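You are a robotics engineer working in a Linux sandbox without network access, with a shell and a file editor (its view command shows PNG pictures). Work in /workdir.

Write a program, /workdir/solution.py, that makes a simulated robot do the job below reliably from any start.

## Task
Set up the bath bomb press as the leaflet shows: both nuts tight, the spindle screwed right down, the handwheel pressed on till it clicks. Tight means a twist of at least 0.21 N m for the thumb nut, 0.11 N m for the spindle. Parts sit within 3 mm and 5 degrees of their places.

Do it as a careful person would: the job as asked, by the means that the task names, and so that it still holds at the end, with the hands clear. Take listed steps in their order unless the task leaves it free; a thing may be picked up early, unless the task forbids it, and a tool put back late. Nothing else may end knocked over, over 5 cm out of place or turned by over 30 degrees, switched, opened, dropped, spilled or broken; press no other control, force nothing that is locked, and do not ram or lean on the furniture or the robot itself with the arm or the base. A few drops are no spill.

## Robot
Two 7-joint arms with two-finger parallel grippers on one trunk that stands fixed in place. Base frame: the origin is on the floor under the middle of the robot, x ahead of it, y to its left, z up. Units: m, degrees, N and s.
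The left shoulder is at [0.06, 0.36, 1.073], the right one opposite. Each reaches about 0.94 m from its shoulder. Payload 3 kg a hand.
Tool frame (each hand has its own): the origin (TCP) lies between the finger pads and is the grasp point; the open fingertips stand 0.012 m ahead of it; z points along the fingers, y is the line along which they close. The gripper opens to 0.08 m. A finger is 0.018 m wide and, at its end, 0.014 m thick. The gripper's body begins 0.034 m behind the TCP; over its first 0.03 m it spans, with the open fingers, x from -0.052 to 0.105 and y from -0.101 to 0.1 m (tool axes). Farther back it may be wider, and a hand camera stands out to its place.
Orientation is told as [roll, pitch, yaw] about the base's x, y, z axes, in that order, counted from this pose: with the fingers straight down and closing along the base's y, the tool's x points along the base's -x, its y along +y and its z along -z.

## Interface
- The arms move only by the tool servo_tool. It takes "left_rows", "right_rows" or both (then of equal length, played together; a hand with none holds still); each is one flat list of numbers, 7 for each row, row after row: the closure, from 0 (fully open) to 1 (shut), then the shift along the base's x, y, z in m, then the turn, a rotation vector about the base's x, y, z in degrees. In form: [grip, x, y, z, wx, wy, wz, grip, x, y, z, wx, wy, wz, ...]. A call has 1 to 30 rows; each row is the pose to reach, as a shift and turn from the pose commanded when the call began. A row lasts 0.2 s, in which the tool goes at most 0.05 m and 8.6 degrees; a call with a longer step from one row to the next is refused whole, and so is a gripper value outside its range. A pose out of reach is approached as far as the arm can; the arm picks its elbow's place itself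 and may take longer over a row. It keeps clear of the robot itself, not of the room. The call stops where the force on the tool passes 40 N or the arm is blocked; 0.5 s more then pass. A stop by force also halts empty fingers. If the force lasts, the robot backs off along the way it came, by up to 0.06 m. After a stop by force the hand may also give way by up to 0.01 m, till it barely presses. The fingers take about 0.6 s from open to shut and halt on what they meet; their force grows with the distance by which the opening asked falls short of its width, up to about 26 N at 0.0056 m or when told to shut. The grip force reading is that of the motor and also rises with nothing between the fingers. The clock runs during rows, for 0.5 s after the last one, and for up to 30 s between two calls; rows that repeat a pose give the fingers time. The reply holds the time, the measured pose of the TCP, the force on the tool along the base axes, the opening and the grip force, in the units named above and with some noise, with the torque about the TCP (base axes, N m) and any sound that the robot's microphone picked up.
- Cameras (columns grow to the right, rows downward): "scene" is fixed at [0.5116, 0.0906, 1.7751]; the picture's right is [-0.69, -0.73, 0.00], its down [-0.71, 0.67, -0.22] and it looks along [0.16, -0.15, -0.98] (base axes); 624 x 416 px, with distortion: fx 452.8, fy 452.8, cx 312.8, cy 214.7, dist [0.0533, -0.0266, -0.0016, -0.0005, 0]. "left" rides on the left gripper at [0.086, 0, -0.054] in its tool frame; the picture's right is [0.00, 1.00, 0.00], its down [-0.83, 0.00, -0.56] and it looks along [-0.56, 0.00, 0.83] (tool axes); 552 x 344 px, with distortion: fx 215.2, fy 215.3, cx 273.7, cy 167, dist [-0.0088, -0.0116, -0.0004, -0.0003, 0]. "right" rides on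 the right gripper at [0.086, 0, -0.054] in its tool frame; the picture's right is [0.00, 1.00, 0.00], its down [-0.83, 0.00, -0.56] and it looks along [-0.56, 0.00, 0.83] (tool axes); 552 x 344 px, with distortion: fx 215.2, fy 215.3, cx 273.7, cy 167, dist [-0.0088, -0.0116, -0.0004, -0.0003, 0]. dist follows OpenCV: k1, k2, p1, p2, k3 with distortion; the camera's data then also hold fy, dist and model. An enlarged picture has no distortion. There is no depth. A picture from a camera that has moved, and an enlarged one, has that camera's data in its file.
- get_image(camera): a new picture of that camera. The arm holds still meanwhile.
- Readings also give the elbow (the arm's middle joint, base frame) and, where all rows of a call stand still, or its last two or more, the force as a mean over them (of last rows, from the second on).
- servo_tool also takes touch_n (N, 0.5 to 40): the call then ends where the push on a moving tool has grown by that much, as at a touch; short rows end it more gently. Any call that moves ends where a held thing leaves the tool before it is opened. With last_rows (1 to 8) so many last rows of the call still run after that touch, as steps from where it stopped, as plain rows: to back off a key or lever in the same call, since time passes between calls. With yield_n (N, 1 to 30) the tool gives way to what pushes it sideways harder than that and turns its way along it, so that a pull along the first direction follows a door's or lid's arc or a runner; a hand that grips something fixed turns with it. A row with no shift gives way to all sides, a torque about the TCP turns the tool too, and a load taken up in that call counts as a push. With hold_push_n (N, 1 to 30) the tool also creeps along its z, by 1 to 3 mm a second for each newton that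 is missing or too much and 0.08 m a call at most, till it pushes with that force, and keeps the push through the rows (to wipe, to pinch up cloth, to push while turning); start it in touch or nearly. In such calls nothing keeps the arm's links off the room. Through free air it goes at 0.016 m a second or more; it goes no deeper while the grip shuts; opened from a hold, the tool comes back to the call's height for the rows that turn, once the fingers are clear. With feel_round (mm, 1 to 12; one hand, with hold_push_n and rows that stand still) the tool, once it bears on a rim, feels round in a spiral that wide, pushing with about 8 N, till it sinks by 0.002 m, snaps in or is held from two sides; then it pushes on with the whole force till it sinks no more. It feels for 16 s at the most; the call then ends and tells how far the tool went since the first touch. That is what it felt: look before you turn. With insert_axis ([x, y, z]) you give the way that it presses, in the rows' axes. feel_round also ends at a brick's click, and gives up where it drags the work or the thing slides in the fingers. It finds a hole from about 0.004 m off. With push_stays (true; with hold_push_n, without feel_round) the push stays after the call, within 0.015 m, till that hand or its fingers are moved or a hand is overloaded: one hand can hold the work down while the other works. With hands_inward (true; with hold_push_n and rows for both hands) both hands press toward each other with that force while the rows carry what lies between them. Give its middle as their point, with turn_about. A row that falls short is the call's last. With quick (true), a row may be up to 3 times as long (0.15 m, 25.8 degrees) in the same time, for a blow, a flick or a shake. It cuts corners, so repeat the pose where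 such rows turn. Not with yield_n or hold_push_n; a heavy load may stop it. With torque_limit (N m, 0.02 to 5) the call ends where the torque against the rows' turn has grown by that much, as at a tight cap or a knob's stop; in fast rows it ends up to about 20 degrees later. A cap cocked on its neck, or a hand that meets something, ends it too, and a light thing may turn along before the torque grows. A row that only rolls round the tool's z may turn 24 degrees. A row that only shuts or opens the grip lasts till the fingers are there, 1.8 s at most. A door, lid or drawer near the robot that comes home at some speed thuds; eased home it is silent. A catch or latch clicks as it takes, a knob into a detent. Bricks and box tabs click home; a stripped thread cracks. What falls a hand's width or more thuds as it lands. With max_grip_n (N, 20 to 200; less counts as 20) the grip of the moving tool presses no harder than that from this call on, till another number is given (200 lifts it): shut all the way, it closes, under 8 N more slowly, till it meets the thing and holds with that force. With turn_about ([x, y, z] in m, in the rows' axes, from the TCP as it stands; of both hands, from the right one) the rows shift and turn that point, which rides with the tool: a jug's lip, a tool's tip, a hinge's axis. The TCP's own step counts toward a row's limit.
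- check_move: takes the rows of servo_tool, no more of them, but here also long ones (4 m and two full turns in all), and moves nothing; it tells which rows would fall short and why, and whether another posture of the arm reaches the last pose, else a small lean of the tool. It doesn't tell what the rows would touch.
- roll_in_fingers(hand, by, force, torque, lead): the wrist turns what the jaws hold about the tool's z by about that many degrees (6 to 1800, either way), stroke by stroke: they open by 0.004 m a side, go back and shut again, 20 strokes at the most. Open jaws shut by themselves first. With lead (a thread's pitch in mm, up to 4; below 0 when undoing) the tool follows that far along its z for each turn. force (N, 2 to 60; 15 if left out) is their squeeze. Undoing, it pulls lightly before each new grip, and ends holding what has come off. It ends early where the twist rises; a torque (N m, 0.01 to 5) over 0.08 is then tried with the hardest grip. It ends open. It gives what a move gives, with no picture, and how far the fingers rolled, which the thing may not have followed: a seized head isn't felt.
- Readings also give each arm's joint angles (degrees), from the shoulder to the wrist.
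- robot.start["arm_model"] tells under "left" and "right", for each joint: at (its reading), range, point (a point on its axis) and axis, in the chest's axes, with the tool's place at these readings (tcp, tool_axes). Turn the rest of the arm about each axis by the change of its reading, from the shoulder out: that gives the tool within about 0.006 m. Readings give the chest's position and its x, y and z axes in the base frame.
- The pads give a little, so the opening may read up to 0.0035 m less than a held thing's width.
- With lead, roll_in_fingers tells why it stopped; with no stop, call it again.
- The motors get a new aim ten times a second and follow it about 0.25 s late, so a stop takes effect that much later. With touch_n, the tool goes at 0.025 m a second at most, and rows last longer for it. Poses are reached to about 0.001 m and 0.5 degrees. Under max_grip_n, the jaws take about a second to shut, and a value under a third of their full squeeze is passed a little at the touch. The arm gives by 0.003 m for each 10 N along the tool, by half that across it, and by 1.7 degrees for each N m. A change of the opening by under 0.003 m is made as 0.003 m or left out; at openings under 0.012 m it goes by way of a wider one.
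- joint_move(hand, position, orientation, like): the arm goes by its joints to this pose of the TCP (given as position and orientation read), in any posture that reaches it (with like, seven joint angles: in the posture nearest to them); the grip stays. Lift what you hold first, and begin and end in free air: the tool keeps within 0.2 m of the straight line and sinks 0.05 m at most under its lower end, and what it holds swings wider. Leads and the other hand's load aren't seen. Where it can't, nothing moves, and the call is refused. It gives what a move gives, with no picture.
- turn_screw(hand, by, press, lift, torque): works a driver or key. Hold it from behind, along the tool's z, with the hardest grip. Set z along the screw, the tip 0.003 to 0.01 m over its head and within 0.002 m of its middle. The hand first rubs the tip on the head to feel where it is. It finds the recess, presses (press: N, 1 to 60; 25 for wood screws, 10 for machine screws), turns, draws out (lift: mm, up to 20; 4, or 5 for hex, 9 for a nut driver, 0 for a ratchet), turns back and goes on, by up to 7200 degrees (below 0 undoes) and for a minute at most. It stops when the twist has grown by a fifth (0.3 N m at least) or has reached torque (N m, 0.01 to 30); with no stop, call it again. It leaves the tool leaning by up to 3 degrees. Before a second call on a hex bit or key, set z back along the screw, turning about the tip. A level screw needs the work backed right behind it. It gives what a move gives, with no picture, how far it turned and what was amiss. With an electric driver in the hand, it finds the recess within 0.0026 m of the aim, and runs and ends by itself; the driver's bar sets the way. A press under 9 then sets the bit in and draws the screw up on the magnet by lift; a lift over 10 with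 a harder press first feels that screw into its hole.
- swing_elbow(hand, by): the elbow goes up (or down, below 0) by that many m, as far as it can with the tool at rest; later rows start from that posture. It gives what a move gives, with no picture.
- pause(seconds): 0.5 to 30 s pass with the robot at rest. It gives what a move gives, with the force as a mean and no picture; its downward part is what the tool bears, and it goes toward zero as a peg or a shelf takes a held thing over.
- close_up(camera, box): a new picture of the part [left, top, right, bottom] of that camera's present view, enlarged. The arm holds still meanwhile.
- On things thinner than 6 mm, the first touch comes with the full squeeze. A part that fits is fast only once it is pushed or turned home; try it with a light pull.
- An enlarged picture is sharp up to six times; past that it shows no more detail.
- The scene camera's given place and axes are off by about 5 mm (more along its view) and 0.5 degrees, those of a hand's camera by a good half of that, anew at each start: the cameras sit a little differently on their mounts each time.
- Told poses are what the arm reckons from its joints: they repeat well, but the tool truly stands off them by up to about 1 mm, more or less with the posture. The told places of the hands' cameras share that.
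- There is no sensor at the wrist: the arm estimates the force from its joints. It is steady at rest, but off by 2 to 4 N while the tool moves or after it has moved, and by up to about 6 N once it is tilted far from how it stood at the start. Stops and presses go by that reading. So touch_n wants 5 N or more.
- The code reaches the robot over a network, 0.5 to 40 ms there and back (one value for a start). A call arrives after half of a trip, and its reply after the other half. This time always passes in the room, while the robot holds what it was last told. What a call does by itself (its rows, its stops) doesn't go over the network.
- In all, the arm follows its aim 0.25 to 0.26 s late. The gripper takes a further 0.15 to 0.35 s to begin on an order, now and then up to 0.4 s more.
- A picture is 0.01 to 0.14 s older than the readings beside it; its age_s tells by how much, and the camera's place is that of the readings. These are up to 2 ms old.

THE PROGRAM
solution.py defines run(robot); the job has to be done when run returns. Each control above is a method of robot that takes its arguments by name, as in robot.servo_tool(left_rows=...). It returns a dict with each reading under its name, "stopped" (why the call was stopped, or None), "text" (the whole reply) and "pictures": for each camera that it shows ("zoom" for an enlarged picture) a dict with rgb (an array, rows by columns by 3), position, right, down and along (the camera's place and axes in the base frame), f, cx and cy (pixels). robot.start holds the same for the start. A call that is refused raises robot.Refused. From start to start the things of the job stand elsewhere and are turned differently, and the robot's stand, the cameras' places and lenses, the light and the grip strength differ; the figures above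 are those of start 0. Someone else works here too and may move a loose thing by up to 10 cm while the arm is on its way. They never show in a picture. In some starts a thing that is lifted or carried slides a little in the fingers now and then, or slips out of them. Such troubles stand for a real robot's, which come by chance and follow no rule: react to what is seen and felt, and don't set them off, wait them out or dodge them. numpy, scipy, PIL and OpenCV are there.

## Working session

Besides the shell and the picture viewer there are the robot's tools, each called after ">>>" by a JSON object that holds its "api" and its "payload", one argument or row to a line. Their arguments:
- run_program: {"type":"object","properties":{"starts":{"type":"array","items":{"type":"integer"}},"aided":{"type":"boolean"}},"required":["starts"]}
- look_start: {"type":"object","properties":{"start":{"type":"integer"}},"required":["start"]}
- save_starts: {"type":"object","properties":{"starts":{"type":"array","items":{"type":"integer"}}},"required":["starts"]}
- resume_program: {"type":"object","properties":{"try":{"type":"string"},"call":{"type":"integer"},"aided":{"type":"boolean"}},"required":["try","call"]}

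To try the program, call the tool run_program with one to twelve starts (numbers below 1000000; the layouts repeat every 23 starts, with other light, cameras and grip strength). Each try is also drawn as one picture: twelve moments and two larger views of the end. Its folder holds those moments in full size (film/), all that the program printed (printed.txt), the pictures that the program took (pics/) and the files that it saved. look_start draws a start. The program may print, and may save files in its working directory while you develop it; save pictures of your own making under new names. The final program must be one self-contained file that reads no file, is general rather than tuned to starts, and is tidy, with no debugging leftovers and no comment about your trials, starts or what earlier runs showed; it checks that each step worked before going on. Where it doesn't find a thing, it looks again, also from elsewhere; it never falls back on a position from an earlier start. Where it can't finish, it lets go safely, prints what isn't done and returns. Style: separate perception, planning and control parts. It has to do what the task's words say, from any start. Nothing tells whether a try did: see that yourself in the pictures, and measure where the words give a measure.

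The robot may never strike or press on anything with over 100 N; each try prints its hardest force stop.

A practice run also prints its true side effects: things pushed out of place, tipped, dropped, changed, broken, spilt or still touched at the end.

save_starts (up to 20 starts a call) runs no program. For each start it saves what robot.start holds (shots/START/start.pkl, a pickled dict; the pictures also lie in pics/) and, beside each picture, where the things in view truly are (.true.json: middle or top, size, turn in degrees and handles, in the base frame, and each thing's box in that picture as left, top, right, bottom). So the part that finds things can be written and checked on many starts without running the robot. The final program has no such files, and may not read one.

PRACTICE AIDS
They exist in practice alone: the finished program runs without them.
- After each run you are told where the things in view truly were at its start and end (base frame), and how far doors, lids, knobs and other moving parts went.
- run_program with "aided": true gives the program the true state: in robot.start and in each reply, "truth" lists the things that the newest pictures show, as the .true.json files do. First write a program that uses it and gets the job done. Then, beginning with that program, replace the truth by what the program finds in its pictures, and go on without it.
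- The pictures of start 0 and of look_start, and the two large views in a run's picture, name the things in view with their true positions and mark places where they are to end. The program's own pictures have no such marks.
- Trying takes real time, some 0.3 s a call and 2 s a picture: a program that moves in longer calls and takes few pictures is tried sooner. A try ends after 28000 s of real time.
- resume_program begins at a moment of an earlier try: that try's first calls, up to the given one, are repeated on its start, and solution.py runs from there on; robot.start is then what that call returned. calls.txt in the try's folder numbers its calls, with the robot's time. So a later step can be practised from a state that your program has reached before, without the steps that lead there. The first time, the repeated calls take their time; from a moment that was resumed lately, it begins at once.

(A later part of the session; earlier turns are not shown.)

```bash
cd /workdir && cat dev/harness.py && cat build && ls runs | tail -20
```

```text
# ---- development harness ----
import time, pickle, traceback, builtins
np.set_printoptions(precision=4, suppress=True, linewidth=250)
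_log = open('log.txt', 'w'); _T = {'t': 0, 'truth': [], 'r0': time.time(), 'calls': 0, 'job': None, 'n': 0}
def log(*a):
    builtins.print('%5.0f/%4.0f #%d' % (_T['t'], time.time() - _T['r0'], _T['calls']), *a, file=_log); _log.flush()
def print(*a):
    log('PRINT', *a); builtins.print(*a)
class Spy:
    def __init__(s, r): s.r = r; s.start = r.start; s.Refused = r.Refused
    def __getattr__(s, n):
        def call(**k):
            _T['calls'] += 1
            try: r = getattr(s.r, n)(**k)
            except s.Refused as e: log('  REFUSED', n, e); raise
            _T['t'] = r.get('time', _T['t'])
            if r.get('pictures') and 'truth' in r: _T['truth'] = r['truth']
            if 'right_elbow' in r and r['right_elbow'][1] < _T.get('ey', -0.385): _T['ey'] = r['right_elbow'][1] - .002; log('  ELBOW', r['right_elbow'], r['right_position'], r['right_joint angles'])
            if n == 'joint_move' and abs(r[k['hand'] + '_joint angles'][2]) > 15: log('  JM', k['like'], r[k['hand'] + '_joint angles'])
            extra = [l for l in r['text'].split('\n') if l and not l.startswith(('hardest', 'left', 'right', 'chest', 'time', 'stops so far', 'taken'))] if n != 'close_up' else []
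            if extra and not (len(extra) == 1 and 'touch' in extra[0] and 'touch_n' in k and VERBOSE < 2): log('     .', n, {a: b for a, b in k.items() if 'rows' not in a}, ' | '.join(extra).replace('the commanded pose', 'cp').replace('the force on the tool', 'force')[:200])
            return r
        return call
_NAMES = {'thumb nut': 'nut'}
def true_of(th):
    c = [t for t in _T['truth'] if t['name'].split()[-1] == _NAMES.get(th.shape.name, th.shape.name)]
    return min(c, key=lambda t: length(np.array(t['centre']) - th.centre)) if c else None
def tell(th):
    if th is None: return 'None'
    t = true_of(th); s = '%s %s t%.0f' % (th.shape.name, th.centre, angle_between(axis_of(th.pose), Z))
    return s + (' ERR %s t%.0f' % (((th.centre - t['centre']) * 1000).round(1), t['tilt']) if t else '')
def wrap(owner, name, after):
    f = getattr(owner, name) if owner else globals()[name]
    def g(*a, **k):
        r = f(*a, **k); after(r, *a, **k); return r
    setattr(owner, name, g) if owner else globals().__setitem__(name, g)
_bf = [None]
_merit = merit
def merit(thing, found, views):
    v = _merit(thing, found, views); _bf.append((v, found)); return v
def lastfit():
    f = max(_bf[1:], key=lambda x: x[0])[1] if len(_bf) > 1 else None; del _bf[1:]
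    return 'e%.2f c%.2f n%d' % f if f else ''
def overlay(tag, things, views, others):
    ims = []
    for v in views[:3]:
        im = v.rgb.copy()
        for t in things:
            s = t and v.sight(t, [o for o in (*others, *things) if o is not t and o], 0.8 * MM)
            if s:
                for u, w in zip(v.project(s.points)[0], s.strengths): cv2.circle(im, tuple((np.clip(u, -999, 999) * 16).round().astype(int).tolist()), 14, (0, 255, 0) if w > .5 else (255, 0, 0), -1, cv2.LINE_AA, 4)
        ims.append(cv2.resize(im, (552, 344)))
    _T['n'] += 1
    if ims: cv2.imwrite('o%03d_%s.jpg' % (_T['n'], tag.replace(' ', '')), np.hstack(ims)[..., ::-1])
    return 'o%d' % _T['n']
wrap(None, 'find', lambda r, shape, views, known, *a, **k: log('   find', shape.name if r is None else '', tell(r), lastfit(), overlay('find' + shape.name, [r], views, known)))
wrap(None, 'refit', lambda r, th, views, known, *a: log('   refit', r, tell(th), lastfit(), overlay('refit' + th.shape.name, [th], views, known)))
_cases = []
def _meta(v): return dict(told=v.told, focal=v.focal, middle=v.middle, tool=v.tool, opening=2 * length(origin(v.hands[0].pose) - origin(v.tool)), mount=v.camera.mount.copy(), grey=v.camera.grey.copy())
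def record(name):
    f = globals()[name]
    def g(first, views, known, *a, **k):
        c = dict(kind=name, shape=getattr(first, 'shape', first).name, pose=getattr(first, 'pose', None), views=[_meta(v) for v in (views if isinstance(views, list) else [views])], known=[(t.shape.name, t.pose) for t in known if t is not first], args=[x for x in a if not isinstance(x, list)], truth=_T['truth'], call=_T['calls'])
        r = f(first, views, known, *a, **k); c['o'] = _T['n']; _cases.append(c); pickle.dump(_cases, open('cases.pkl', 'wb')); return r
    globals()[name] = g
def _g(r, held, views, known):
    th = None if r is None else Thing(held.shape, views[0].tool @ r)
    log('   gauge', tell(th), lastfit(), r is not None and 'slid %s %s' % (((to_world(r, held.shape.centre) - held.centre) * 1000).round(1), swing(axis_of(held.pose), axis_of(r)).round(1)), overlay('gauge' + held.shape.name, [th], views, known))
wrap(None, 'gauge', _g)
for _n in ('find', 'refit', 'gauge'): record(_n)
_refine = refine
def refine(things, views, others, spread, *a, **k):
    import sys
    if not things: return
    before = things[0].centre; _refine(things, views, others, spread, *a, **k); who = sys._getframe(1).f_code.co_name
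    if who not in ('best_fit', 'grown'): log('   refine in', who, tell(things[0]), 'by', ((things[0].centre - before) * 1000).round(1), 'e%.2f c%.2f n%d' % match(things[0], views[-1:], others), overlay(who, things, views[::-1], others), [(c.mount * [1e3, 1e3, 1e3, 1, 1, 1]).round(2) for c in k.get('cameras', ())] or '')
wrap(None, 'plan_move', lambda m, part, *a: log('  plan', part.shape.name, m and '%s cost %.1f lean %.0f w%.0f/%.0f final %s' % (m.hand, m.cost, angle_between(axis_of(m.pick), -Z), m.width * 1e3, m.opening * 1e3, m.final)))
wrap(None, 'side_view', lambda r, *a: r is None and log('   NO side view'))
wrap(None, 'find_wall', lambda r, *a: log('   wall', origin(r.pose)))
wrap(None, 'stand_slide', lambda r, *a: log('  stand_slide', r))
wrap(None, 'find_table_edge', lambda r, *a: log('   edge', origin(r.pose), heading(axis_of(r.pose, 0))))
def _st(a): return 'p %s lean %.1f open %.4f' % (origin(a.tool), angle_between(axis_of(a.tool), -Z), a.opening) + (' bottom %.1f' % ((origin(a.part.pose)[2] - TABLE) * 1000) if a.held else '')
wrap(Arm, 'creep', lambda r, a, g, **k: (r or a.held) and log('    creep touched', r, _st(a), 'short', ((origin(g) - origin(a.tool)) * 1000).round(1)))
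wrap(Job, 'find_stand', lambda r, j: log('  find_stand fitted', len(j.scene.fitted)))
wrap(Arm, 'take', lambda r, a, *b: log('    take', _st(a)))
wrap(Arm, 'push_down', lambda r, a, *b, **k: log('    push', _st(a)))
wrap(Arm, 'screw', lambda r, a, *b: log('    screw', r, _st(a), a.joints))
wrap(Job, 'sits', lambda r, j, part, step, *a: log('  sits', r, np.array(misfit(part, j.goal(step, step.seat))) * [1e3, 1e3, 1]))
def _save(j, tag):
    st = dict(things=[(t.shape.name, t.pose, t in j.scene.fitted) for t in j.scene.things], edge=j.scene.edge.pose, home=j.board_home, calls=_T['calls'],
              cams={h: (a.camera.mount, a.camera.grey, a.closure) for h, a in j.arms.items()}, start={k: v for k, v in j.robot.start.items() if k != 'truth'})
    pickle.dump(st, open('state_%s.pkl' % tag, 'wb')); log('DONE', tag)
wrap(Job, 'carry_out', lambda r, j, step: _save(j, str(STEPS.index(step) + 1)))
wrap(Job, 'survey', lambda r, j: _save(j, 's'))
wrap(Job, 'bring_stand_near', lambda r, j: _save(j, '0'))
def run(robot):
    spy = Spy(robot)
    try:
        if RESUME:
            st = pickle.load(open(RESUME, 'rb')); spy.start = st['start']; j = Job(spy); _T['calls'] = st['calls'] - 1
            r = spy.pause(seconds=0.5); shapes = {s.name: s for s in list(globals().values()) if isinstance(s, Shape)}
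            for h, a in j.arms.items(): a.read(r); a.camera.mount, a.camera.grey, a.closure = st['cams'][h]
            for n, p, f in st['things']:
                t = j.scene.add(Thing(shapes[n], p))
                if f: j.scene.fitted.append(t)
            j.scene.stand = j.scene.loose(STAND)[0]; j.scene.edge = Thing(TABLE_EDGE, st['edge']); j.board_home = st.get('home') if st.get('slide') is None else np.array([0.8022, -0.3939, 0.745])
            for a in j.arms.values(): a.wall = origin(j.scene.loose(WALL)[0].pose)[1]
            j.survey = lambda: None
            if not RESUME.endswith('_s.pkl'): j.bring_stand_near = lambda: None
        else: j = Job(spy)
        globals().update(j=j, robot=robot); exec(EXTRA, globals())
        j.run()
    except BaseException:
        log(traceback.format_exc())
#!/usr/bin/env python
"""build [final | RESUME=path STOP=n EXTRA=file]"""
import sys,glob
src='\n\n'.join(open(f).read().rstrip('\n')+'\n' for f in sorted(glob.glob('/workdir/src/p*.py')))
if 'final' not in sys.argv:
    o=dict(a.split('=',1) for a in sys.argv[1:])
    extra=open(o['EXTRA']).read() if 'EXTRA' in o else ''
    extra=extra.replace("exec(open('/workdir/dev/fast.py').read(), globals())",open('/workdir/dev/fast.py').read()).replace('SEED',o.get('SEED','0')).replace('PROB',o.get('PROB','0.45'))
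    if 'STOP' in o: extra+='\ndel STEPS[%s:]'%o['STOP']
    src+='\nRESUME=%r\nVERBOSE=%s\nEXTRA=%r\nATTEMPTS=%s\n'%(o.get('RESUME'),o.get('V',1),extra,o.get('ATTEMPTS','ATTEMPTS'))+open('/workdir/dev/harness.py').read()
compile(src,'solution.py','exec');open('/workdir/solution.py','w').write(src)
047_start24
047_start31
047_start47
047_start54
048_start26
048_start34
048_start35
048_start36
048_start47
048_start54
049_start32
049_start34
049_start36
049_start48
049_start50
049_start53
050_start32
051_start32
052_start32
053_start32
```

```bash
cd /workdir && grep -n "screw\|refine in tighten\|roll_in\|Trouble\|DONE\|sits" runs/049_start32/log.txt | cut -c1-260 | sed -n 1,90p
```

```text
26:   92/  98 #65 DONE s
28:   92/  98 #65 DONE 0
37:  149/ 150 #89   sits True [0.9117 0.0696 0.4212]
38:  149/ 150 #89 DONE 1
44:  171/ 166 #103 PRINT Trouble: the sleeve slipped out of the fingers.
56:  250/ 233 #149   sits True [ 1.3011 -0.2269  0.2611]
57:  250/ 233 #149 DONE 2
67:  317/ 292 #181   sits True [2.4066 0.5166 0.3436]
68:  317/ 292 #181 DONE 3
80:  370/ 352 #211   sits True [1.7498 0.1891 0.7395]
81:  370/ 352 #211 DONE 4
92:  425/ 399 #246   sits True [2.9015 8.7884 0.682 ]
93:  434/ 404 #251    refine in tighten thumb nut [0.6855 0.065  0.9026] t1 ERR [-1.5  1.   0.6] t0 by [-0.1  0.1 -0.6] e0.86 c0.94 n81 o53 
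94:  492/ 498 #256      . roll_in_fingers {'hand': 'right', 'by': 720, 'force': 15, 'torque': 0.3, 'lead': 1.25} fingers rolled: 720.0 | strokes: 6
95:  492/ 499 #257     screw (False, 720.0) p [0.6855 0.0645 0.9072] lean 0.7 open 0.0435 [25.3, 49.1, 13.1, 69.4, -10.3, 62.8, -25.7]
96:  492/ 499 #258    refine in tighten thumb nut [0.6855 0.0652 0.9002] t1 ERR [-1.5  1.2  1.2] t0 by [0.1 0.2 0.1] e0.85 c0.96 n87 o54 
97:  548/ 583 #262      . roll_in_fingers {'hand': 'right', 'by': 720, 'force': 15, 'torque': 0.3, 'lead': 1.25} fingers rolled: 720.0 | strokes: 6
98:  548/ 584 #263     screw (False, 720.0) p [0.6857 0.0649 0.9055] lean 1.0 open 0.0426 [24.9, 48.5, 13.6, 71.2, -11.6, 60.7, -24.4]
99:  548/ 584 #264    refine in tighten thumb nut [0.6857 0.0653 0.8977] t1 ERR [-1.3  1.3  0.7] t0 by [ 0.2  0.2 -0. ] e0.86 c0.96 n86 o55 
100:  604/ 684 #268      . roll_in_fingers {'hand': 'right', 'by': 720, 'force': 15, 'torque': 0.3, 'lead': 1.25} fingers rolled: 720.0 | strokes: 6
101:  605/ 684 #269     screw (False, 720.0) p [0.6866 0.0658 0.9025] lean 0.4 open 0.0426 [25.3, 50.0, 13.6, 68.6, -11.6, 63.0, -24.2]
102:  605/ 685 #270    refine in tighten thumb nut [0.6859 0.0653 0.8952] t1 ERR [-1.1  1.3  1.2] t0 by [0.2 0.  0. ] e0.83 c0.91 n77 o56 
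103:  620/ 714 #274      . roll_in_fingers {'hand': 'right', 'by': 360, 'force': 15, 'torque': 0.3, 'lead': 1.25} fingers rolled: 11.0 | strokes: 2 | stopped: the twist at the wrist rose to the torque asked for
104:  622/ 715 #275     screw (True, 11.0) p [0.6857 0.0646 0.9029] lean 0.3 open 0.0427 [25.4, 49.1, 13.0, 70.3, -11.1, 61.5, -20.6]
106:  633/ 723 #283   sits True [1.1356 0.7813 1.7358]
107:  633/ 723 #283 DONE 5
119:  684/ 774 #316   sits True [2.1205 8.2784 2.422 ]
120:  692/ 779 #321    refine in tighten thumb nut [ 0.7503 -0.0639  0.9025] t2 ERR [-0.7  1.1  0.5] t0 by [-0.3  0.2 -0.3] e0.87 c1.00 n83 o64 
121:  749/ 877 #326      . roll_in_fingers {'hand': 'right', 'by': 720, 'force': 15, 'torque': 0.3, 'lead': 1.25} fingers rolled: 720.0 | strokes: 6
122:  750/ 878 #327     screw (False, 720.0) p [ 0.7502 -0.0637  0.9063] lean 1.1 open 0.0435 [19.3, 47.1, 6.0, 72.2, -6.3, 60.8, -29.7]
123:  750/ 878 #328    refine in tighten thumb nut [ 0.7501 -0.0638  0.8999] t2 ERR [-0.9  1.2  0.9] t0 by [-0.2  0.1 -0.1] e0.85 c0.96 n88 o65 
124:  806/ 975 #332      . roll_in_fingers {'hand': 'right', 'by': 720, 'force': 15, 'torque': 0.3, 'lead': 1.25} fingers rolled: 720.0 | strokes: 6
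125:  806/ 976 #333     screw (False, 720.0) p [ 0.75   -0.064   0.9054] lean 0.5 open 0.0426 [16.4, 47.8, 10.0, 71.4, -8.5, 62.0, -26.6]
126:  806/ 976 #334    refine in tighten thumb nut [ 0.7501 -0.0637  0.8979] t2 ERR [-0.9  1.3  0.9] t0 by [-0.   0.1  0.5] e0.86 c0.93 n87 o66 
127:  862/1084 #338      . roll_in_fingers {'hand': 'right', 'by': 720, 'force': 15, 'torque': 0.3, 'lead': 1.25} fingers rolled: 720.0 | strokes: 6
128:  863/1085 #339     screw (False, 720.0) p [ 0.7495 -0.0648  0.9028] lean 1.0 open 0.0426 [15.2, 48.0, 11.3, 71.6, -8.6, 61.7, -25.8]
129:  863/1085 #340    refine in tighten thumb nut [ 0.7498 -0.0638  0.8949] t2 ERR [-0.2  2.2  0.9] t0 by [-0.3 -0.  -0.5] e0.84 c0.94 n77 o67 
130:  869/1099 #344      . roll_in_fingers {'hand': 'right', 'by': 360, 'force': 15, 'torque': 0.3, 'lead': 1.25} stopped: force passed its limit at 286 N (the readings are from after the stop); cp is now the measured one | fingers rolled: 1.0 | strokes: 1
131:  871/1101 #345     screw (False, 1.0) p [ 0.7632 -0.0489  0.9376] lean 3.9 open 0.0280 [16.9, 46.9, 10.7, 69.4, -9.5, 60.7, -23.4]
132:  871/1101 #346    refine in tighten thumb nut [ 0.7501 -0.064   0.8955] t2 ERR [-0.9  2.   0.5] t0 by [ 0.3 -0.2  0.6] e0.83 c1.00 n73 o68 
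135:  874/1105 #347 PRINT Trouble: the fingers met something beside the thumb nut.
139:  894/1128 #361   sits True [0.5197 1.4173 2.7619]
140:  900/1131 #366    refine in tighten thumb nut [ 0.75   -0.0644  0.8952] t3 ERR [-1.   1.6  0.2] t0 by [-0.2  0.1 -0.7] e0.86 c0.91 n75 o71 
141:  932/1186 #371      . roll_in_fingers {'hand': 'right', 'by': 360, 'force': 15, 'torque': 0.3, 'lead': 1.25} fingers rolled: 208.0 | strokes: 4 | stopped: the twist at the wrist rose to the torque asked for
142:  933/1187 #372     screw (True, 208.0) p [ 0.75   -0.0642  0.9018] lean 0.3 open 0.0428 [22.3, 47.4, 1.3, 72.0, -1.2, 60.8, -37.1]
143:  933/1187 #373    refine in tighten thumb nut [ 0.7497 -0.0645  0.8952] t3 ERR [-1.3  1.5  1.2] t0 by [-0.3 -0.1  0.7] e0.85 c0.98 n82 o72 
144:  973/1255 #377      . roll_in_fingers {'hand': 'right', 'by': 360, 'force': 15, 'torque': 0.3, 'lead': 1.25} fingers rolled: 169.0 | strokes: 5 | stopped: the twist at the wrist rose to the torque asked for
145:  975/1257 #378     screw (True, 169.0) p [ 0.7499 -0.0648  0.9034] lean 0.3 open 0.0455 [19.0, 47.3, 5.9, 72.2, -4.7, 60.8, -37.4]
147:  985/1264 #385   sits True [0.4855 0.9587 2.7725]
148:  985/1264 #385 DONE 6
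166: 1115/1392 #446   sits True [ 3.8188 10.3554  0.1967]
167: 1121/1396 #451    refine in tighten spindle [ 0.7177 -0.0039  0.9034] t0 ERR [-0.3 -0.9  1.4] t0 by [ 0.  -0.2  1. ] e0.85 c1.00 n93 o82 
168: 1178/1476 #456      . roll_in_fingers {'hand': 'left', 'by': 720, 'force': 15, 'torque': 0.2, 'lead': 1.75} fingers rolled: 720.0 | strokes: 6
169: 1179/1476 #457     screw (False, 720.0) p [ 0.7173 -0.0047  0.9186] lean 0.6 open 0.0426 [24.8, 46.5, 6.5, 71.3, -6.0, 62.5, -29.2]
170: 1179/1477 #458    refine in tighten spindle [ 0.7175 -0.004   0.8993] t0 ERR [-0.5 -1.   0.3] t0 by [-0.2 -0.1 -0.6] e0.79 c1.00 n91 o83 
171: 1224/1541 #462      . roll_in_fingers {'hand': 'left', 'by': 720, 'force': 15, 'torque': 0.2, 'lead': 1.75} fingers rolled: 720.0 | strokes: 5
172: 1229/1543 #463     screw (False, 720.0) p [ 0.7162 -0.0044  0.915 ] lean 0.2 open 0.0426 [21.6, 47.0, 10.9, 71.7, -9.1, 62.3, -42.1]
173: 1229/1544 #464    refine in tighten spindle [ 0.7174 -0.0041  0.8961] t0 ERR [-0.6 -1.1  1.1] t0 by [-0.1 -0.2  0.3] e0.83 c1.00 n87 o84 
174: 1285/1624 #468      . roll_in_fingers {'hand': 'left', 'by': 720, 'force': 15, 'torque': 0.2, 'lead': 1.75} fingers rolled: 672.0 | strokes: 6 | stopped: the twist at the wrist rose to the torque asked for
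175: 1288/1627 #469     screw (True, 672.0) p [ 0.7172 -0.0041  0.9124] lean 0.4 open 0.0424 [21.8, 46.9, 10.5, 72.2, -8.6, 61.3, -36.8]
176: 1288/1627 #470    refine in tighten spindle [ 0.7174 -0.0042  0.8924] t0 ERR [-0.6 -1.2  0.4] t0 by [-0.  -0.1 -0.4] e0.85 c1.00 n86 o85 
177: 1304/1647 #474      . roll_in_fingers {'hand': 'left', 'by': 360, 'force': 15, 'torque': 0.2, 'lead': 1.75} fingers rolled: 2.0 | strokes: 2 | stopped: the twist at the wrist rose to the torque asked for
178: 1305/1648 #475     screw (True, 2.0) p [ 0.7157 -0.0016  0.9111] lean 0.1 open 0.0426 [22.4, 46.6, 9.4, 72.7, -7.7, 61.4, -30.2]
180: 1313/1654 #481   sits True [4.4528 0.6134 0.3286]
181: 1313/1654 #481 DONE 7
195: 1377/1716 #519   sits True [2.4    3.2382 1.1138]
200: 1402/1749 #531   sits True [2.8844 2.1147 0.9461]
201: 1402/1749 #531 DONE 8
```

```bash
cd /workdir && for r in runs/049_start*; do echo $r; grep "refine in tighten" $r/log.txt | cut -c1-200 ; done | head -90
```

```text
runs/049_start32
  434/ 404 #251    refine in tighten thumb nut [0.6855 0.065  0.9026] t1 ERR [-1.5  1.   0.6] t0 by [-0.1  0.1 -0.6] e0.86 c0.94 n81 o53 
  492/ 499 #258    refine in tighten thumb nut [0.6855 0.0652 0.9002] t1 ERR [-1.5  1.2  1.2] t0 by [0.1 0.2 0.1] e0.85 c0.96 n87 o54 
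  548/ 584 #264    refine in tighten thumb nut [0.6857 0.0653 0.8977] t1 ERR [-1.3  1.3  0.7] t0 by [ 0.2  0.2 -0. ] e0.86 c0.96 n86 o55 
  605/ 685 #270    refine in tighten thumb nut [0.6859 0.0653 0.8952] t1 ERR [-1.1  1.3  1.2] t0 by [0.2 0.  0. ] e0.83 c0.91 n77 o56 
  692/ 779 #321    refine in tighten thumb nut [ 0.7503 -0.0639  0.9025] t2 ERR [-0.7  1.1  0.5] t0 by [-0.3  0.2 -0.3] e0.87 c1.00 n83 o64 
  750/ 878 #328    refine in tighten thumb nut [ 0.7501 -0.0638  0.8999] t2 ERR [-0.9  1.2  0.9] t0 by [-0.2  0.1 -0.1] e0.85 c0.96 n88 o65 
  806/ 976 #334    refine in tighten thumb nut [ 0.7501 -0.0637  0.8979] t2 ERR [-0.9  1.3  0.9] t0 by [-0.   0.1  0.5] e0.86 c0.93 n87 o66 
  863/1085 #340    refine in tighten thumb nut [ 0.7498 -0.0638  0.8949] t2 ERR [-0.2  2.2  0.9] t0 by [-0.3 -0.  -0.5] e0.84 c0.94 n77 o67 
  871/1101 #346    refine in tighten thumb nut [ 0.7501 -0.064   0.8955] t2 ERR [-0.9  2.   0.5] t0 by [ 0.3 -0.2  0.6] e0.83 c1.00 n73 o68 
  900/1131 #366    refine in tighten thumb nut [ 0.75   -0.0644  0.8952] t3 ERR [-1.   1.6  0.2] t0 by [-0.2  0.1 -0.7] e0.86 c0.91 n75 o71 
  933/1187 #373    refine in tighten thumb nut [ 0.7497 -0.0645  0.8952] t3 ERR [-1.3  1.5  1.2] t0 by [-0.3 -0.1  0.7] e0.85 c0.98 n82 o72 
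 1121/1396 #451    refine in tighten spindle [ 0.7177 -0.0039  0.9034] t0 ERR [-0.3 -0.9  1.4] t0 by [ 0.  -0.2  1. ] e0.85 c1.00 n93 o82 
 1179/1477 #458    refine in tighten spindle [ 0.7175 -0.004   0.8993] t0 ERR [-0.5 -1.   0.3] t0 by [-0.2 -0.1 -0.6] e0.79 c1.00 n91 o83 
 1229/1544 #464    refine in tighten spindle [ 0.7174 -0.0041  0.8961] t0 ERR [-0.6 -1.1  1.1] t0 by [-0.1 -0.2  0.3] e0.83 c1.00 n87 o84 
 1288/1627 #470    refine in tighten spindle [ 0.7174 -0.0042  0.8924] t0 ERR [-0.6 -1.2  0.4] t0 by [-0.  -0.1 -0.4] e0.85 c1.00 n86 o85 
runs/049_start34
  453/ 411 #265    refine in tighten thumb nut [0.6833 0.0389 0.9019] t1 ERR [ 0.3 -0.1 -0.1] t0 by [-0.6  0.3  1. ] e0.85 c0.93 n81 o54 
  509/ 494 #272    refine in tighten thumb nut [0.683  0.0389 0.8995] t1 ERR [-0.  -0.1  0.5] t0 by [-0.3 -0.   0.1] e0.85 c0.98 n87 o55 
  563/ 573 #278    refine in tighten thumb nut [0.6827 0.0389 0.8971] t1 ERR [-0.3 -0.1  0.1] t0 by [-0.3 -0.1  0.1] e0.84 c0.98 n87 o56 
  617/ 660 #284    refine in tighten thumb nut [0.6827 0.0387 0.8949] t1 ERR [-0.3 -0.3  0.9] t0 by [-0.  -0.1  0.3] e0.83 c0.98 n79 o57 
  703/ 751 #334    refine in tighten thumb nut [ 0.7708 -0.0749  0.9016] t1 ERR [-0.2  0.1 -0.4] t0 by [-0.2  0.2  0.4] e0.87 c1.00 n81 o65 
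  761/ 835 #341    refine in tighten thumb nut [ 0.7707 -0.075   0.8993] t1 ERR [-0.3  0.  -0.7] t0 by [-0.1 -0.1  0.2] e0.84 c1.00 n86 o66 
  816/ 921 #347    refine in tighten thumb nut [ 0.7707 -0.0752  0.897 ] t1 ERR [-0.3 -0.2  0. ] t0 by [ 0.  -0.2  0.2] e0.85 c0.97 n86 o67 
  868/1015 #351    refine in tighten thumb nut [ 0.7707 -0.0753  0.8948] t1 ERR [-0.3  0.7 -0.2] t0 by [-0.  -0.2  0.3] e0.86 c1.00 n80 o68 
 1087/1237 #460    refine in tighten spindle [ 0.7262 -0.0179  0.902 ] t0 ERR [ 0.2  0.1 -0. ] t0 by [-0.1 -0.2 -0.3] e0.78 c1.00 n90 o82 
 1143/1322 #467    refine in tighten spindle [ 0.726  -0.018   0.8991] t0 ERR [-0.   0.   0.1] t0 by [-0.2 -0.1  0.6] e0.80 c1.00 n90 o83 
 1197/1404 #473    refine in tighten spindle [ 0.726  -0.0181  0.8959] t0 ERR [-0.  -0.1  0.9] t0 by [-0.  -0.1  0.3] e0.81 c1.00 n88 o84 
 1258/1494 #479    refine in tighten spindle [ 0.7259 -0.0182  0.8926] t0 ERR [-0.1 -0.2  0.6] t0 by [-0.1 -0.   0.1] e0.78 c1.00 n86 o85 
runs/049_start36
  409/ 377 #242    refine in tighten thumb nut [0.6536 0.0321 0.9026] t1 ERR [-0.4 -0.9  0.6] t0 by [ 0.2 -0.1  1. ] e0.85 c0.92 n81 o51 
  466/ 452 #249    refine in tighten thumb nut [0.6537 0.0321 0.9   ] t1 ERR [-0.3 -0.9  1. ] t0 by [ 0.1 -0.  -0.1] e0.85 c1.00 n86 o52 
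  522/ 530 #255    refine in tighten thumb nut [0.6536 0.032  0.8976] t1 ERR [-0.4 -1.   0.6] t0 by [-0.1 -0.   0.1] e0.85 c1.00 n87 o53 
  577/ 613 #261    refine in tighten thumb nut [0.6534 0.032  0.8953] t1 ERR [-0.6 -1.   1.3] t0 by [-0.2 -0.1  0.2] e0.84 c1.00 n81 o54 
  593/ 639 #267    refine in tighten thumb nut [0.6535 0.0317 0.8952] t1 ERR [-0.5 -1.3  1.2] t0 by [ 0.1 -0.2 -0.1] e0.85 c1.00 n80 o55 
  712/ 777 #316    refine in tighten thumb nut [ 0.7641 -0.0597  0.9025] t1 ERR [-0.9 -0.7  0.5] t0 by [-0.   0.1  0.6] e0.86 c0.90 n80 o63 
  770/ 856 #323    refine in tighten thumb nut [ 0.7642 -0.0598  0.8996] t1 ERR [ 0.2 -0.8  0.6] t0 by [ 0.1 -0.2 -0.4] e0.84 c0.95 n86 o64 
  827/ 940 #329    refine in tighten thumb nut [ 0.7642 -0.06    0.8968] t1 ERR [ 0.2 -0.  -0.2] t0 by [-0.  -0.2 -0.2] e0.84 c1.00 n85 o65 
  882/1040 #335    refine in tighten thumb nut [ 0.764  -0.0601  0.8946] t1 ERR [ 0.  -0.1 -0.4] t0 by [-0.2 -0.1  0.1] e0.84 c1.00 n79 o66 
 1043/1211 #411    refine in tighten spindle [ 0.7086 -0.0143  0.9029] t0 ERR [-0.4 -0.3  0.9] t0 by [-0.5  0.3  0.3] e0.79 c1.00 n91 o76 
 1101/1294 #418    refine in tighten spindle [ 0.7088 -0.0145  0.8994] t0 ERR [-0.2 -0.5  0.4] t0 by [ 0.1 -0.2 -0. ] e0.73 c1.00 n90 o77 
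 1156/1377 #424    refine in tighten spindle [ 0.7086 -0.0145  0.8963] t0 ERR [-0.4 -0.5  1.3] t0 by [-0.1 -0.   0.3] e0.76 c1.00 n87 o78 
 1219/1469 #430    refine in tighten spindle [ 0.7086 -0.0147  0.893 ] t0 ERR [-0.4 -0.7  1. ] t0 by [-0.  -0.1  0. ] e0.75 c1.00 n87 o79 
runs/049_start48
  476/ 416 #274    refine in tighten thumb nut [0.7082 0.0585 0.9014] t1 ERR [ 0.2  0.5 -0.6] t0 by [-0.1 -0.   0.2] e0.88 c0.94 n80 o56 
  532/ 498 #281    refine in tighten thumb nut [0.7082 0.0585 0.8991] t1 ERR [ 0.2 -0.5  0.1] t0 by [-0.  -0.   0.2] e0.88 c1.00 n86 o57 
  586/ 584 #287    refine in tighten thumb nut [0.7078 0.0587 0.8966] t1 ERR [-0.2 -0.3 -0.4] t0 by [-0.4  0.1  0.1] e0.85 c1.00 n85 o58 
  647/ 689 #293    refine in tighten thumb nut [0.7078 0.0586 0.8946] t1 ERR [ 0.8 -0.4  0.6] t0 by [-0.  -0.   0.1] e0.86 c0.96 n77 o59 
  732/ 767 #342    refine in tighten thumb nut [ 0.6355 -0.0654  0.9017] t1 ERR [ 0.5  0.6 -0.3] t0 by [0.  0.1 0.3] e0.88 c0.82 n81 o67 
  789/ 846 #349    refine in tighten thumb nut [ 0.6356 -0.0656  0.8988] t1 ERR [-0.4  0.4 -0.2] t0 by [ 0.1 -0.1 -0.4] e0.87 c1.00 n86 o68 
  845/ 927 #355    refine in tighten thumb nut [ 0.6352 -0.0655  0.8968] t1 ERR [ 0.2  0.5 -0.2] t0 by [-0.3  0.1  0.5] e0.87 c0.99 n87 o69 
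  899/1025 #361    refine in tighten thumb nut [ 0.6352 -0.0655  0.8943] t1 ERR [0.2 0.5 0.3] t0 by [-0.   0.  -0.2] e0.87 c0.97 n80 o70 
  932/1083 #367    refine in tighten thumb nut [ 0.6352 -0.0656  0.8943] t1 ERR [0.2 0.4 0.3] t0 by [-0.  -0.2 -0. ] e0.86 c1.00 n80 o71 
  969/1148 #372    refine in tighten thumb nut [ 0.635  -0.0655  0.8943] t1 ERR [0.  0.5 0.3] t0 by [-0.2  0.1  0. ] e0.86 c0.97 n80 o72 
 1133/1339 #447    refine in tighten spindle [ 0.6703 -0.0041  0.902 ] t1 ERR [ 0.3 -0.1 -0. ] t0 by [-0.  -0.1 -0.2] e0.86 c1.00 n91 o82 
 1187/1414 #452    refine in tighten spindle [ 0.6703 -0.0042  0.8988] t1 ERR [ 0.3 -0.2 -0.2] t0 by [-0.  -0.1  0.3] e0.84 c1.00 n91 o83 
 1242/1489 #458    refine in tighten spindle [ 0.6702 -0.0044  0.8955] t1 ERR [ 0.2 -0.4  0.5] t0 by [-0.  -0.1  0.2] e0.85 c1.00 n88 o84 
 1303/1580 #464    refine in tighten spindle [ 0.6699 -0.0042  0.8923] t1 ERR [-0.1 -0.2  0.3] t0 by [-0.3  0.2  0.1] e0.87 c1.00 n87 o85 
runs/049_start50
  471/ 429 #270    refine in tighten thumb nut [0.7242 0.0245 0.9018] t2 ERR [ 0.2  0.5 -0.2] t0 by [-0.1  0.   0.1] e0.86 c0.96 n81 o55 
  531/ 507 #277    refine in tighten thumb nut [0.7242 0.0244 0.8995] t2 ERR [ 0.2  0.4 -0.5] t0 by [ 0.  -0.1  0.3] e0.86 c1.00 n87 o56 
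  586/ 591 #283    refine in tighten thumb nut [0.7239 0.0244 0.897 ] t2 ERR [-0.1 -0.6 -0. ] t0 by [-0.2 -0.  -0. ] e0.85 c1.00 n88 o57 
  642/ 682 #289    refine in tighten thumb nut [0.7238 0.0243 0.8946] t2 ERR [-0.2 -0.7 -0.4] t0 by [-0.1 -0.1  0.1] e0.83 c0.98 n78 o58 
  752/ 785 #348    refine in tighten thumb nut [ 0.6461 -0.0967  0.9021] t2 ERR [0.1 0.3 0.1] t0 by [ 0.1 -0.1  0.6] e0.86 c1.00 n81 o66 
  810/ 864 #355    refine in tighten thumb nut [ 0.646  -0.0966  0.8996] t2 ERR [-0.   0.4  0.6] t0 by [-0.2  0.   0. ] e0.85 c1.00 n88 o67 
  866/ 943 #361    refine in tighten thumb nut [ 0.6461 -0.0968  0.8972] t2 ERR [0.1 0.2 0.2] t0 by [ 0.1 -0.1  0.1] e0.86 c1.00 n88 o68 
  923/1028 #367    refine in tighten thumb nut [ 0.6459 -0.0969  0.895 ] t2 ERR [-0.1  0.1  1. ] t0 by [-0.2 -0.1  0.2] e0.85 c0.98 n78 o69 
  941/1057 #372    refine in tighten thumb nut [ 0.6457 -0.0968  0.8949] t2 ERR [-0.3  0.2  0.9] t0 by [-0.2  0.   0.1] e0.85 c0.96 n79 o70 
 1094/1225 #446    refine in tighten spindle [ 0.6853 -0.0351  0.9024] t0 ERR [ 0.3 -0.1  0.4] t0 by [0.  0.1 0.1] e0.83 c1.00 n94 o80 
 1153/1311 #453    refine in tighten spindle [ 0.6854 -0.0351  0.8992] t0 ERR [ 0.4 -0.1  0.2] t0 by [0.1 0.  0.3] e0.83 c1.00 n92 o81 
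 1208/1394 #459    refine in tighten spindle [ 0.6855 -0.0352  0.8957] t0 ERR [ 0.5 -0.2  0.7] t0 by [ 0.1 -0.1 -0.1] e0.82 c1.00 n89 o82 
 1263/1471 #465    refine in tighten spindle [ 0.6855 -0.0353  0.8926] t0 ERR [ 0.5 -0.3  0.6] t0 by [-0.  -0.1  0.4] e0.84 c1.00 n87 o83 
runs/049_start53
  458/ 415 #269    refine in tighten thumb nut [0.5979 0.0071 0.9016] t2 ERR [-0.1  1.1 -0.4] t0 by [ 0.1 -0.   0.3] e0.85 c0.98 n80 o53 
  509/ 488 #276    refine in tighten thumb nut [0.5979 0.0071 0.8994] t2 ERR [-0.1  1.1  0.4] t0 by [-0.1  0.1  0.3] e0.88 c0.98 n87 o54 
  560/ 557 #282    refine in tighten thumb nut [0.5979 0.0073 0.897 ] t2 ERR [-0.1  1.3 -0. ] t0 by [0.1 0.1 0.1] e0.87 c0.98 n86 o55 
  610/ 639 #288    refine in tighten thumb nut [0.5978 0.0073 0.8945] t2 ERR [-0.2  1.3  0.5] t0 by [-0.1  0.1  0. ] e0.87 c0.95 n81 o56 
  713/ 734 #346    refine in tighten thumb nut [ 0.7413 -0.0053  0.9021] t1 ERR [ 0.3 -0.3  0.1] t0 by [ 0.   0.1 -0.3] e0.84 c0.95 n80 o64 
  768/ 823 #352    refine in tighten thumb nut [ 0.7412 -0.0051  0.8994] t1 ERR [ 0.2 -0.1  0.4] t0 by [-0.1  0.1 -0.1] e0.84 c0.92 n84 o65 
  822/ 910 #358    refine in tighten thumb nut [ 0.7412 -0.0051  0.8971] t1 ERR [ 0.2 -0.1  0.1] t0 by [-0.   0.   0.2] e0.84 c0.95 n85 o66 
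  877/1014 #364    refine in tighten thumb nut [ 0.7413 -0.0051  0.8945] t1 ERR [ 0.3 -0.1  0.5] t0 by [ 0.1 -0.  -0.1] e0.82 c0.94 n78 o67 
 1039/1188 #441    refine in tighten spindle [ 0.6682 -0.0011  0.9037] t1 ERR [-0.8 -1.1  1.7] t0 by [ 0.  -0.   0.6] e0.65 c1.00 n91 o77 
 1094/1272 #447    refine in tighten spindle [ 0.6682 -0.0012  0.8998] t1 ERR [-0.8 -1.2  0.8] t0 by [ 0.  -0.  -0.4] e0.76 c1.00 n90 o78 
 1149/1354 #453    refine in tighten spindle [ 0.6681 -0.0011  0.8964] t1 ERR [-0.9 -1.1  0.4] t0 by [-0.1  0.   0.1] e0.77 c1.00 n87 o79 
 1209/1448 #457    refine in tighten spindle [ 0.6678 -0.001   0.8932] t1 ERR [-1.2 -1.   1.2] t0 by [-0.2  0.1  0.2] e0.78 c1.00 n87 o80 
```

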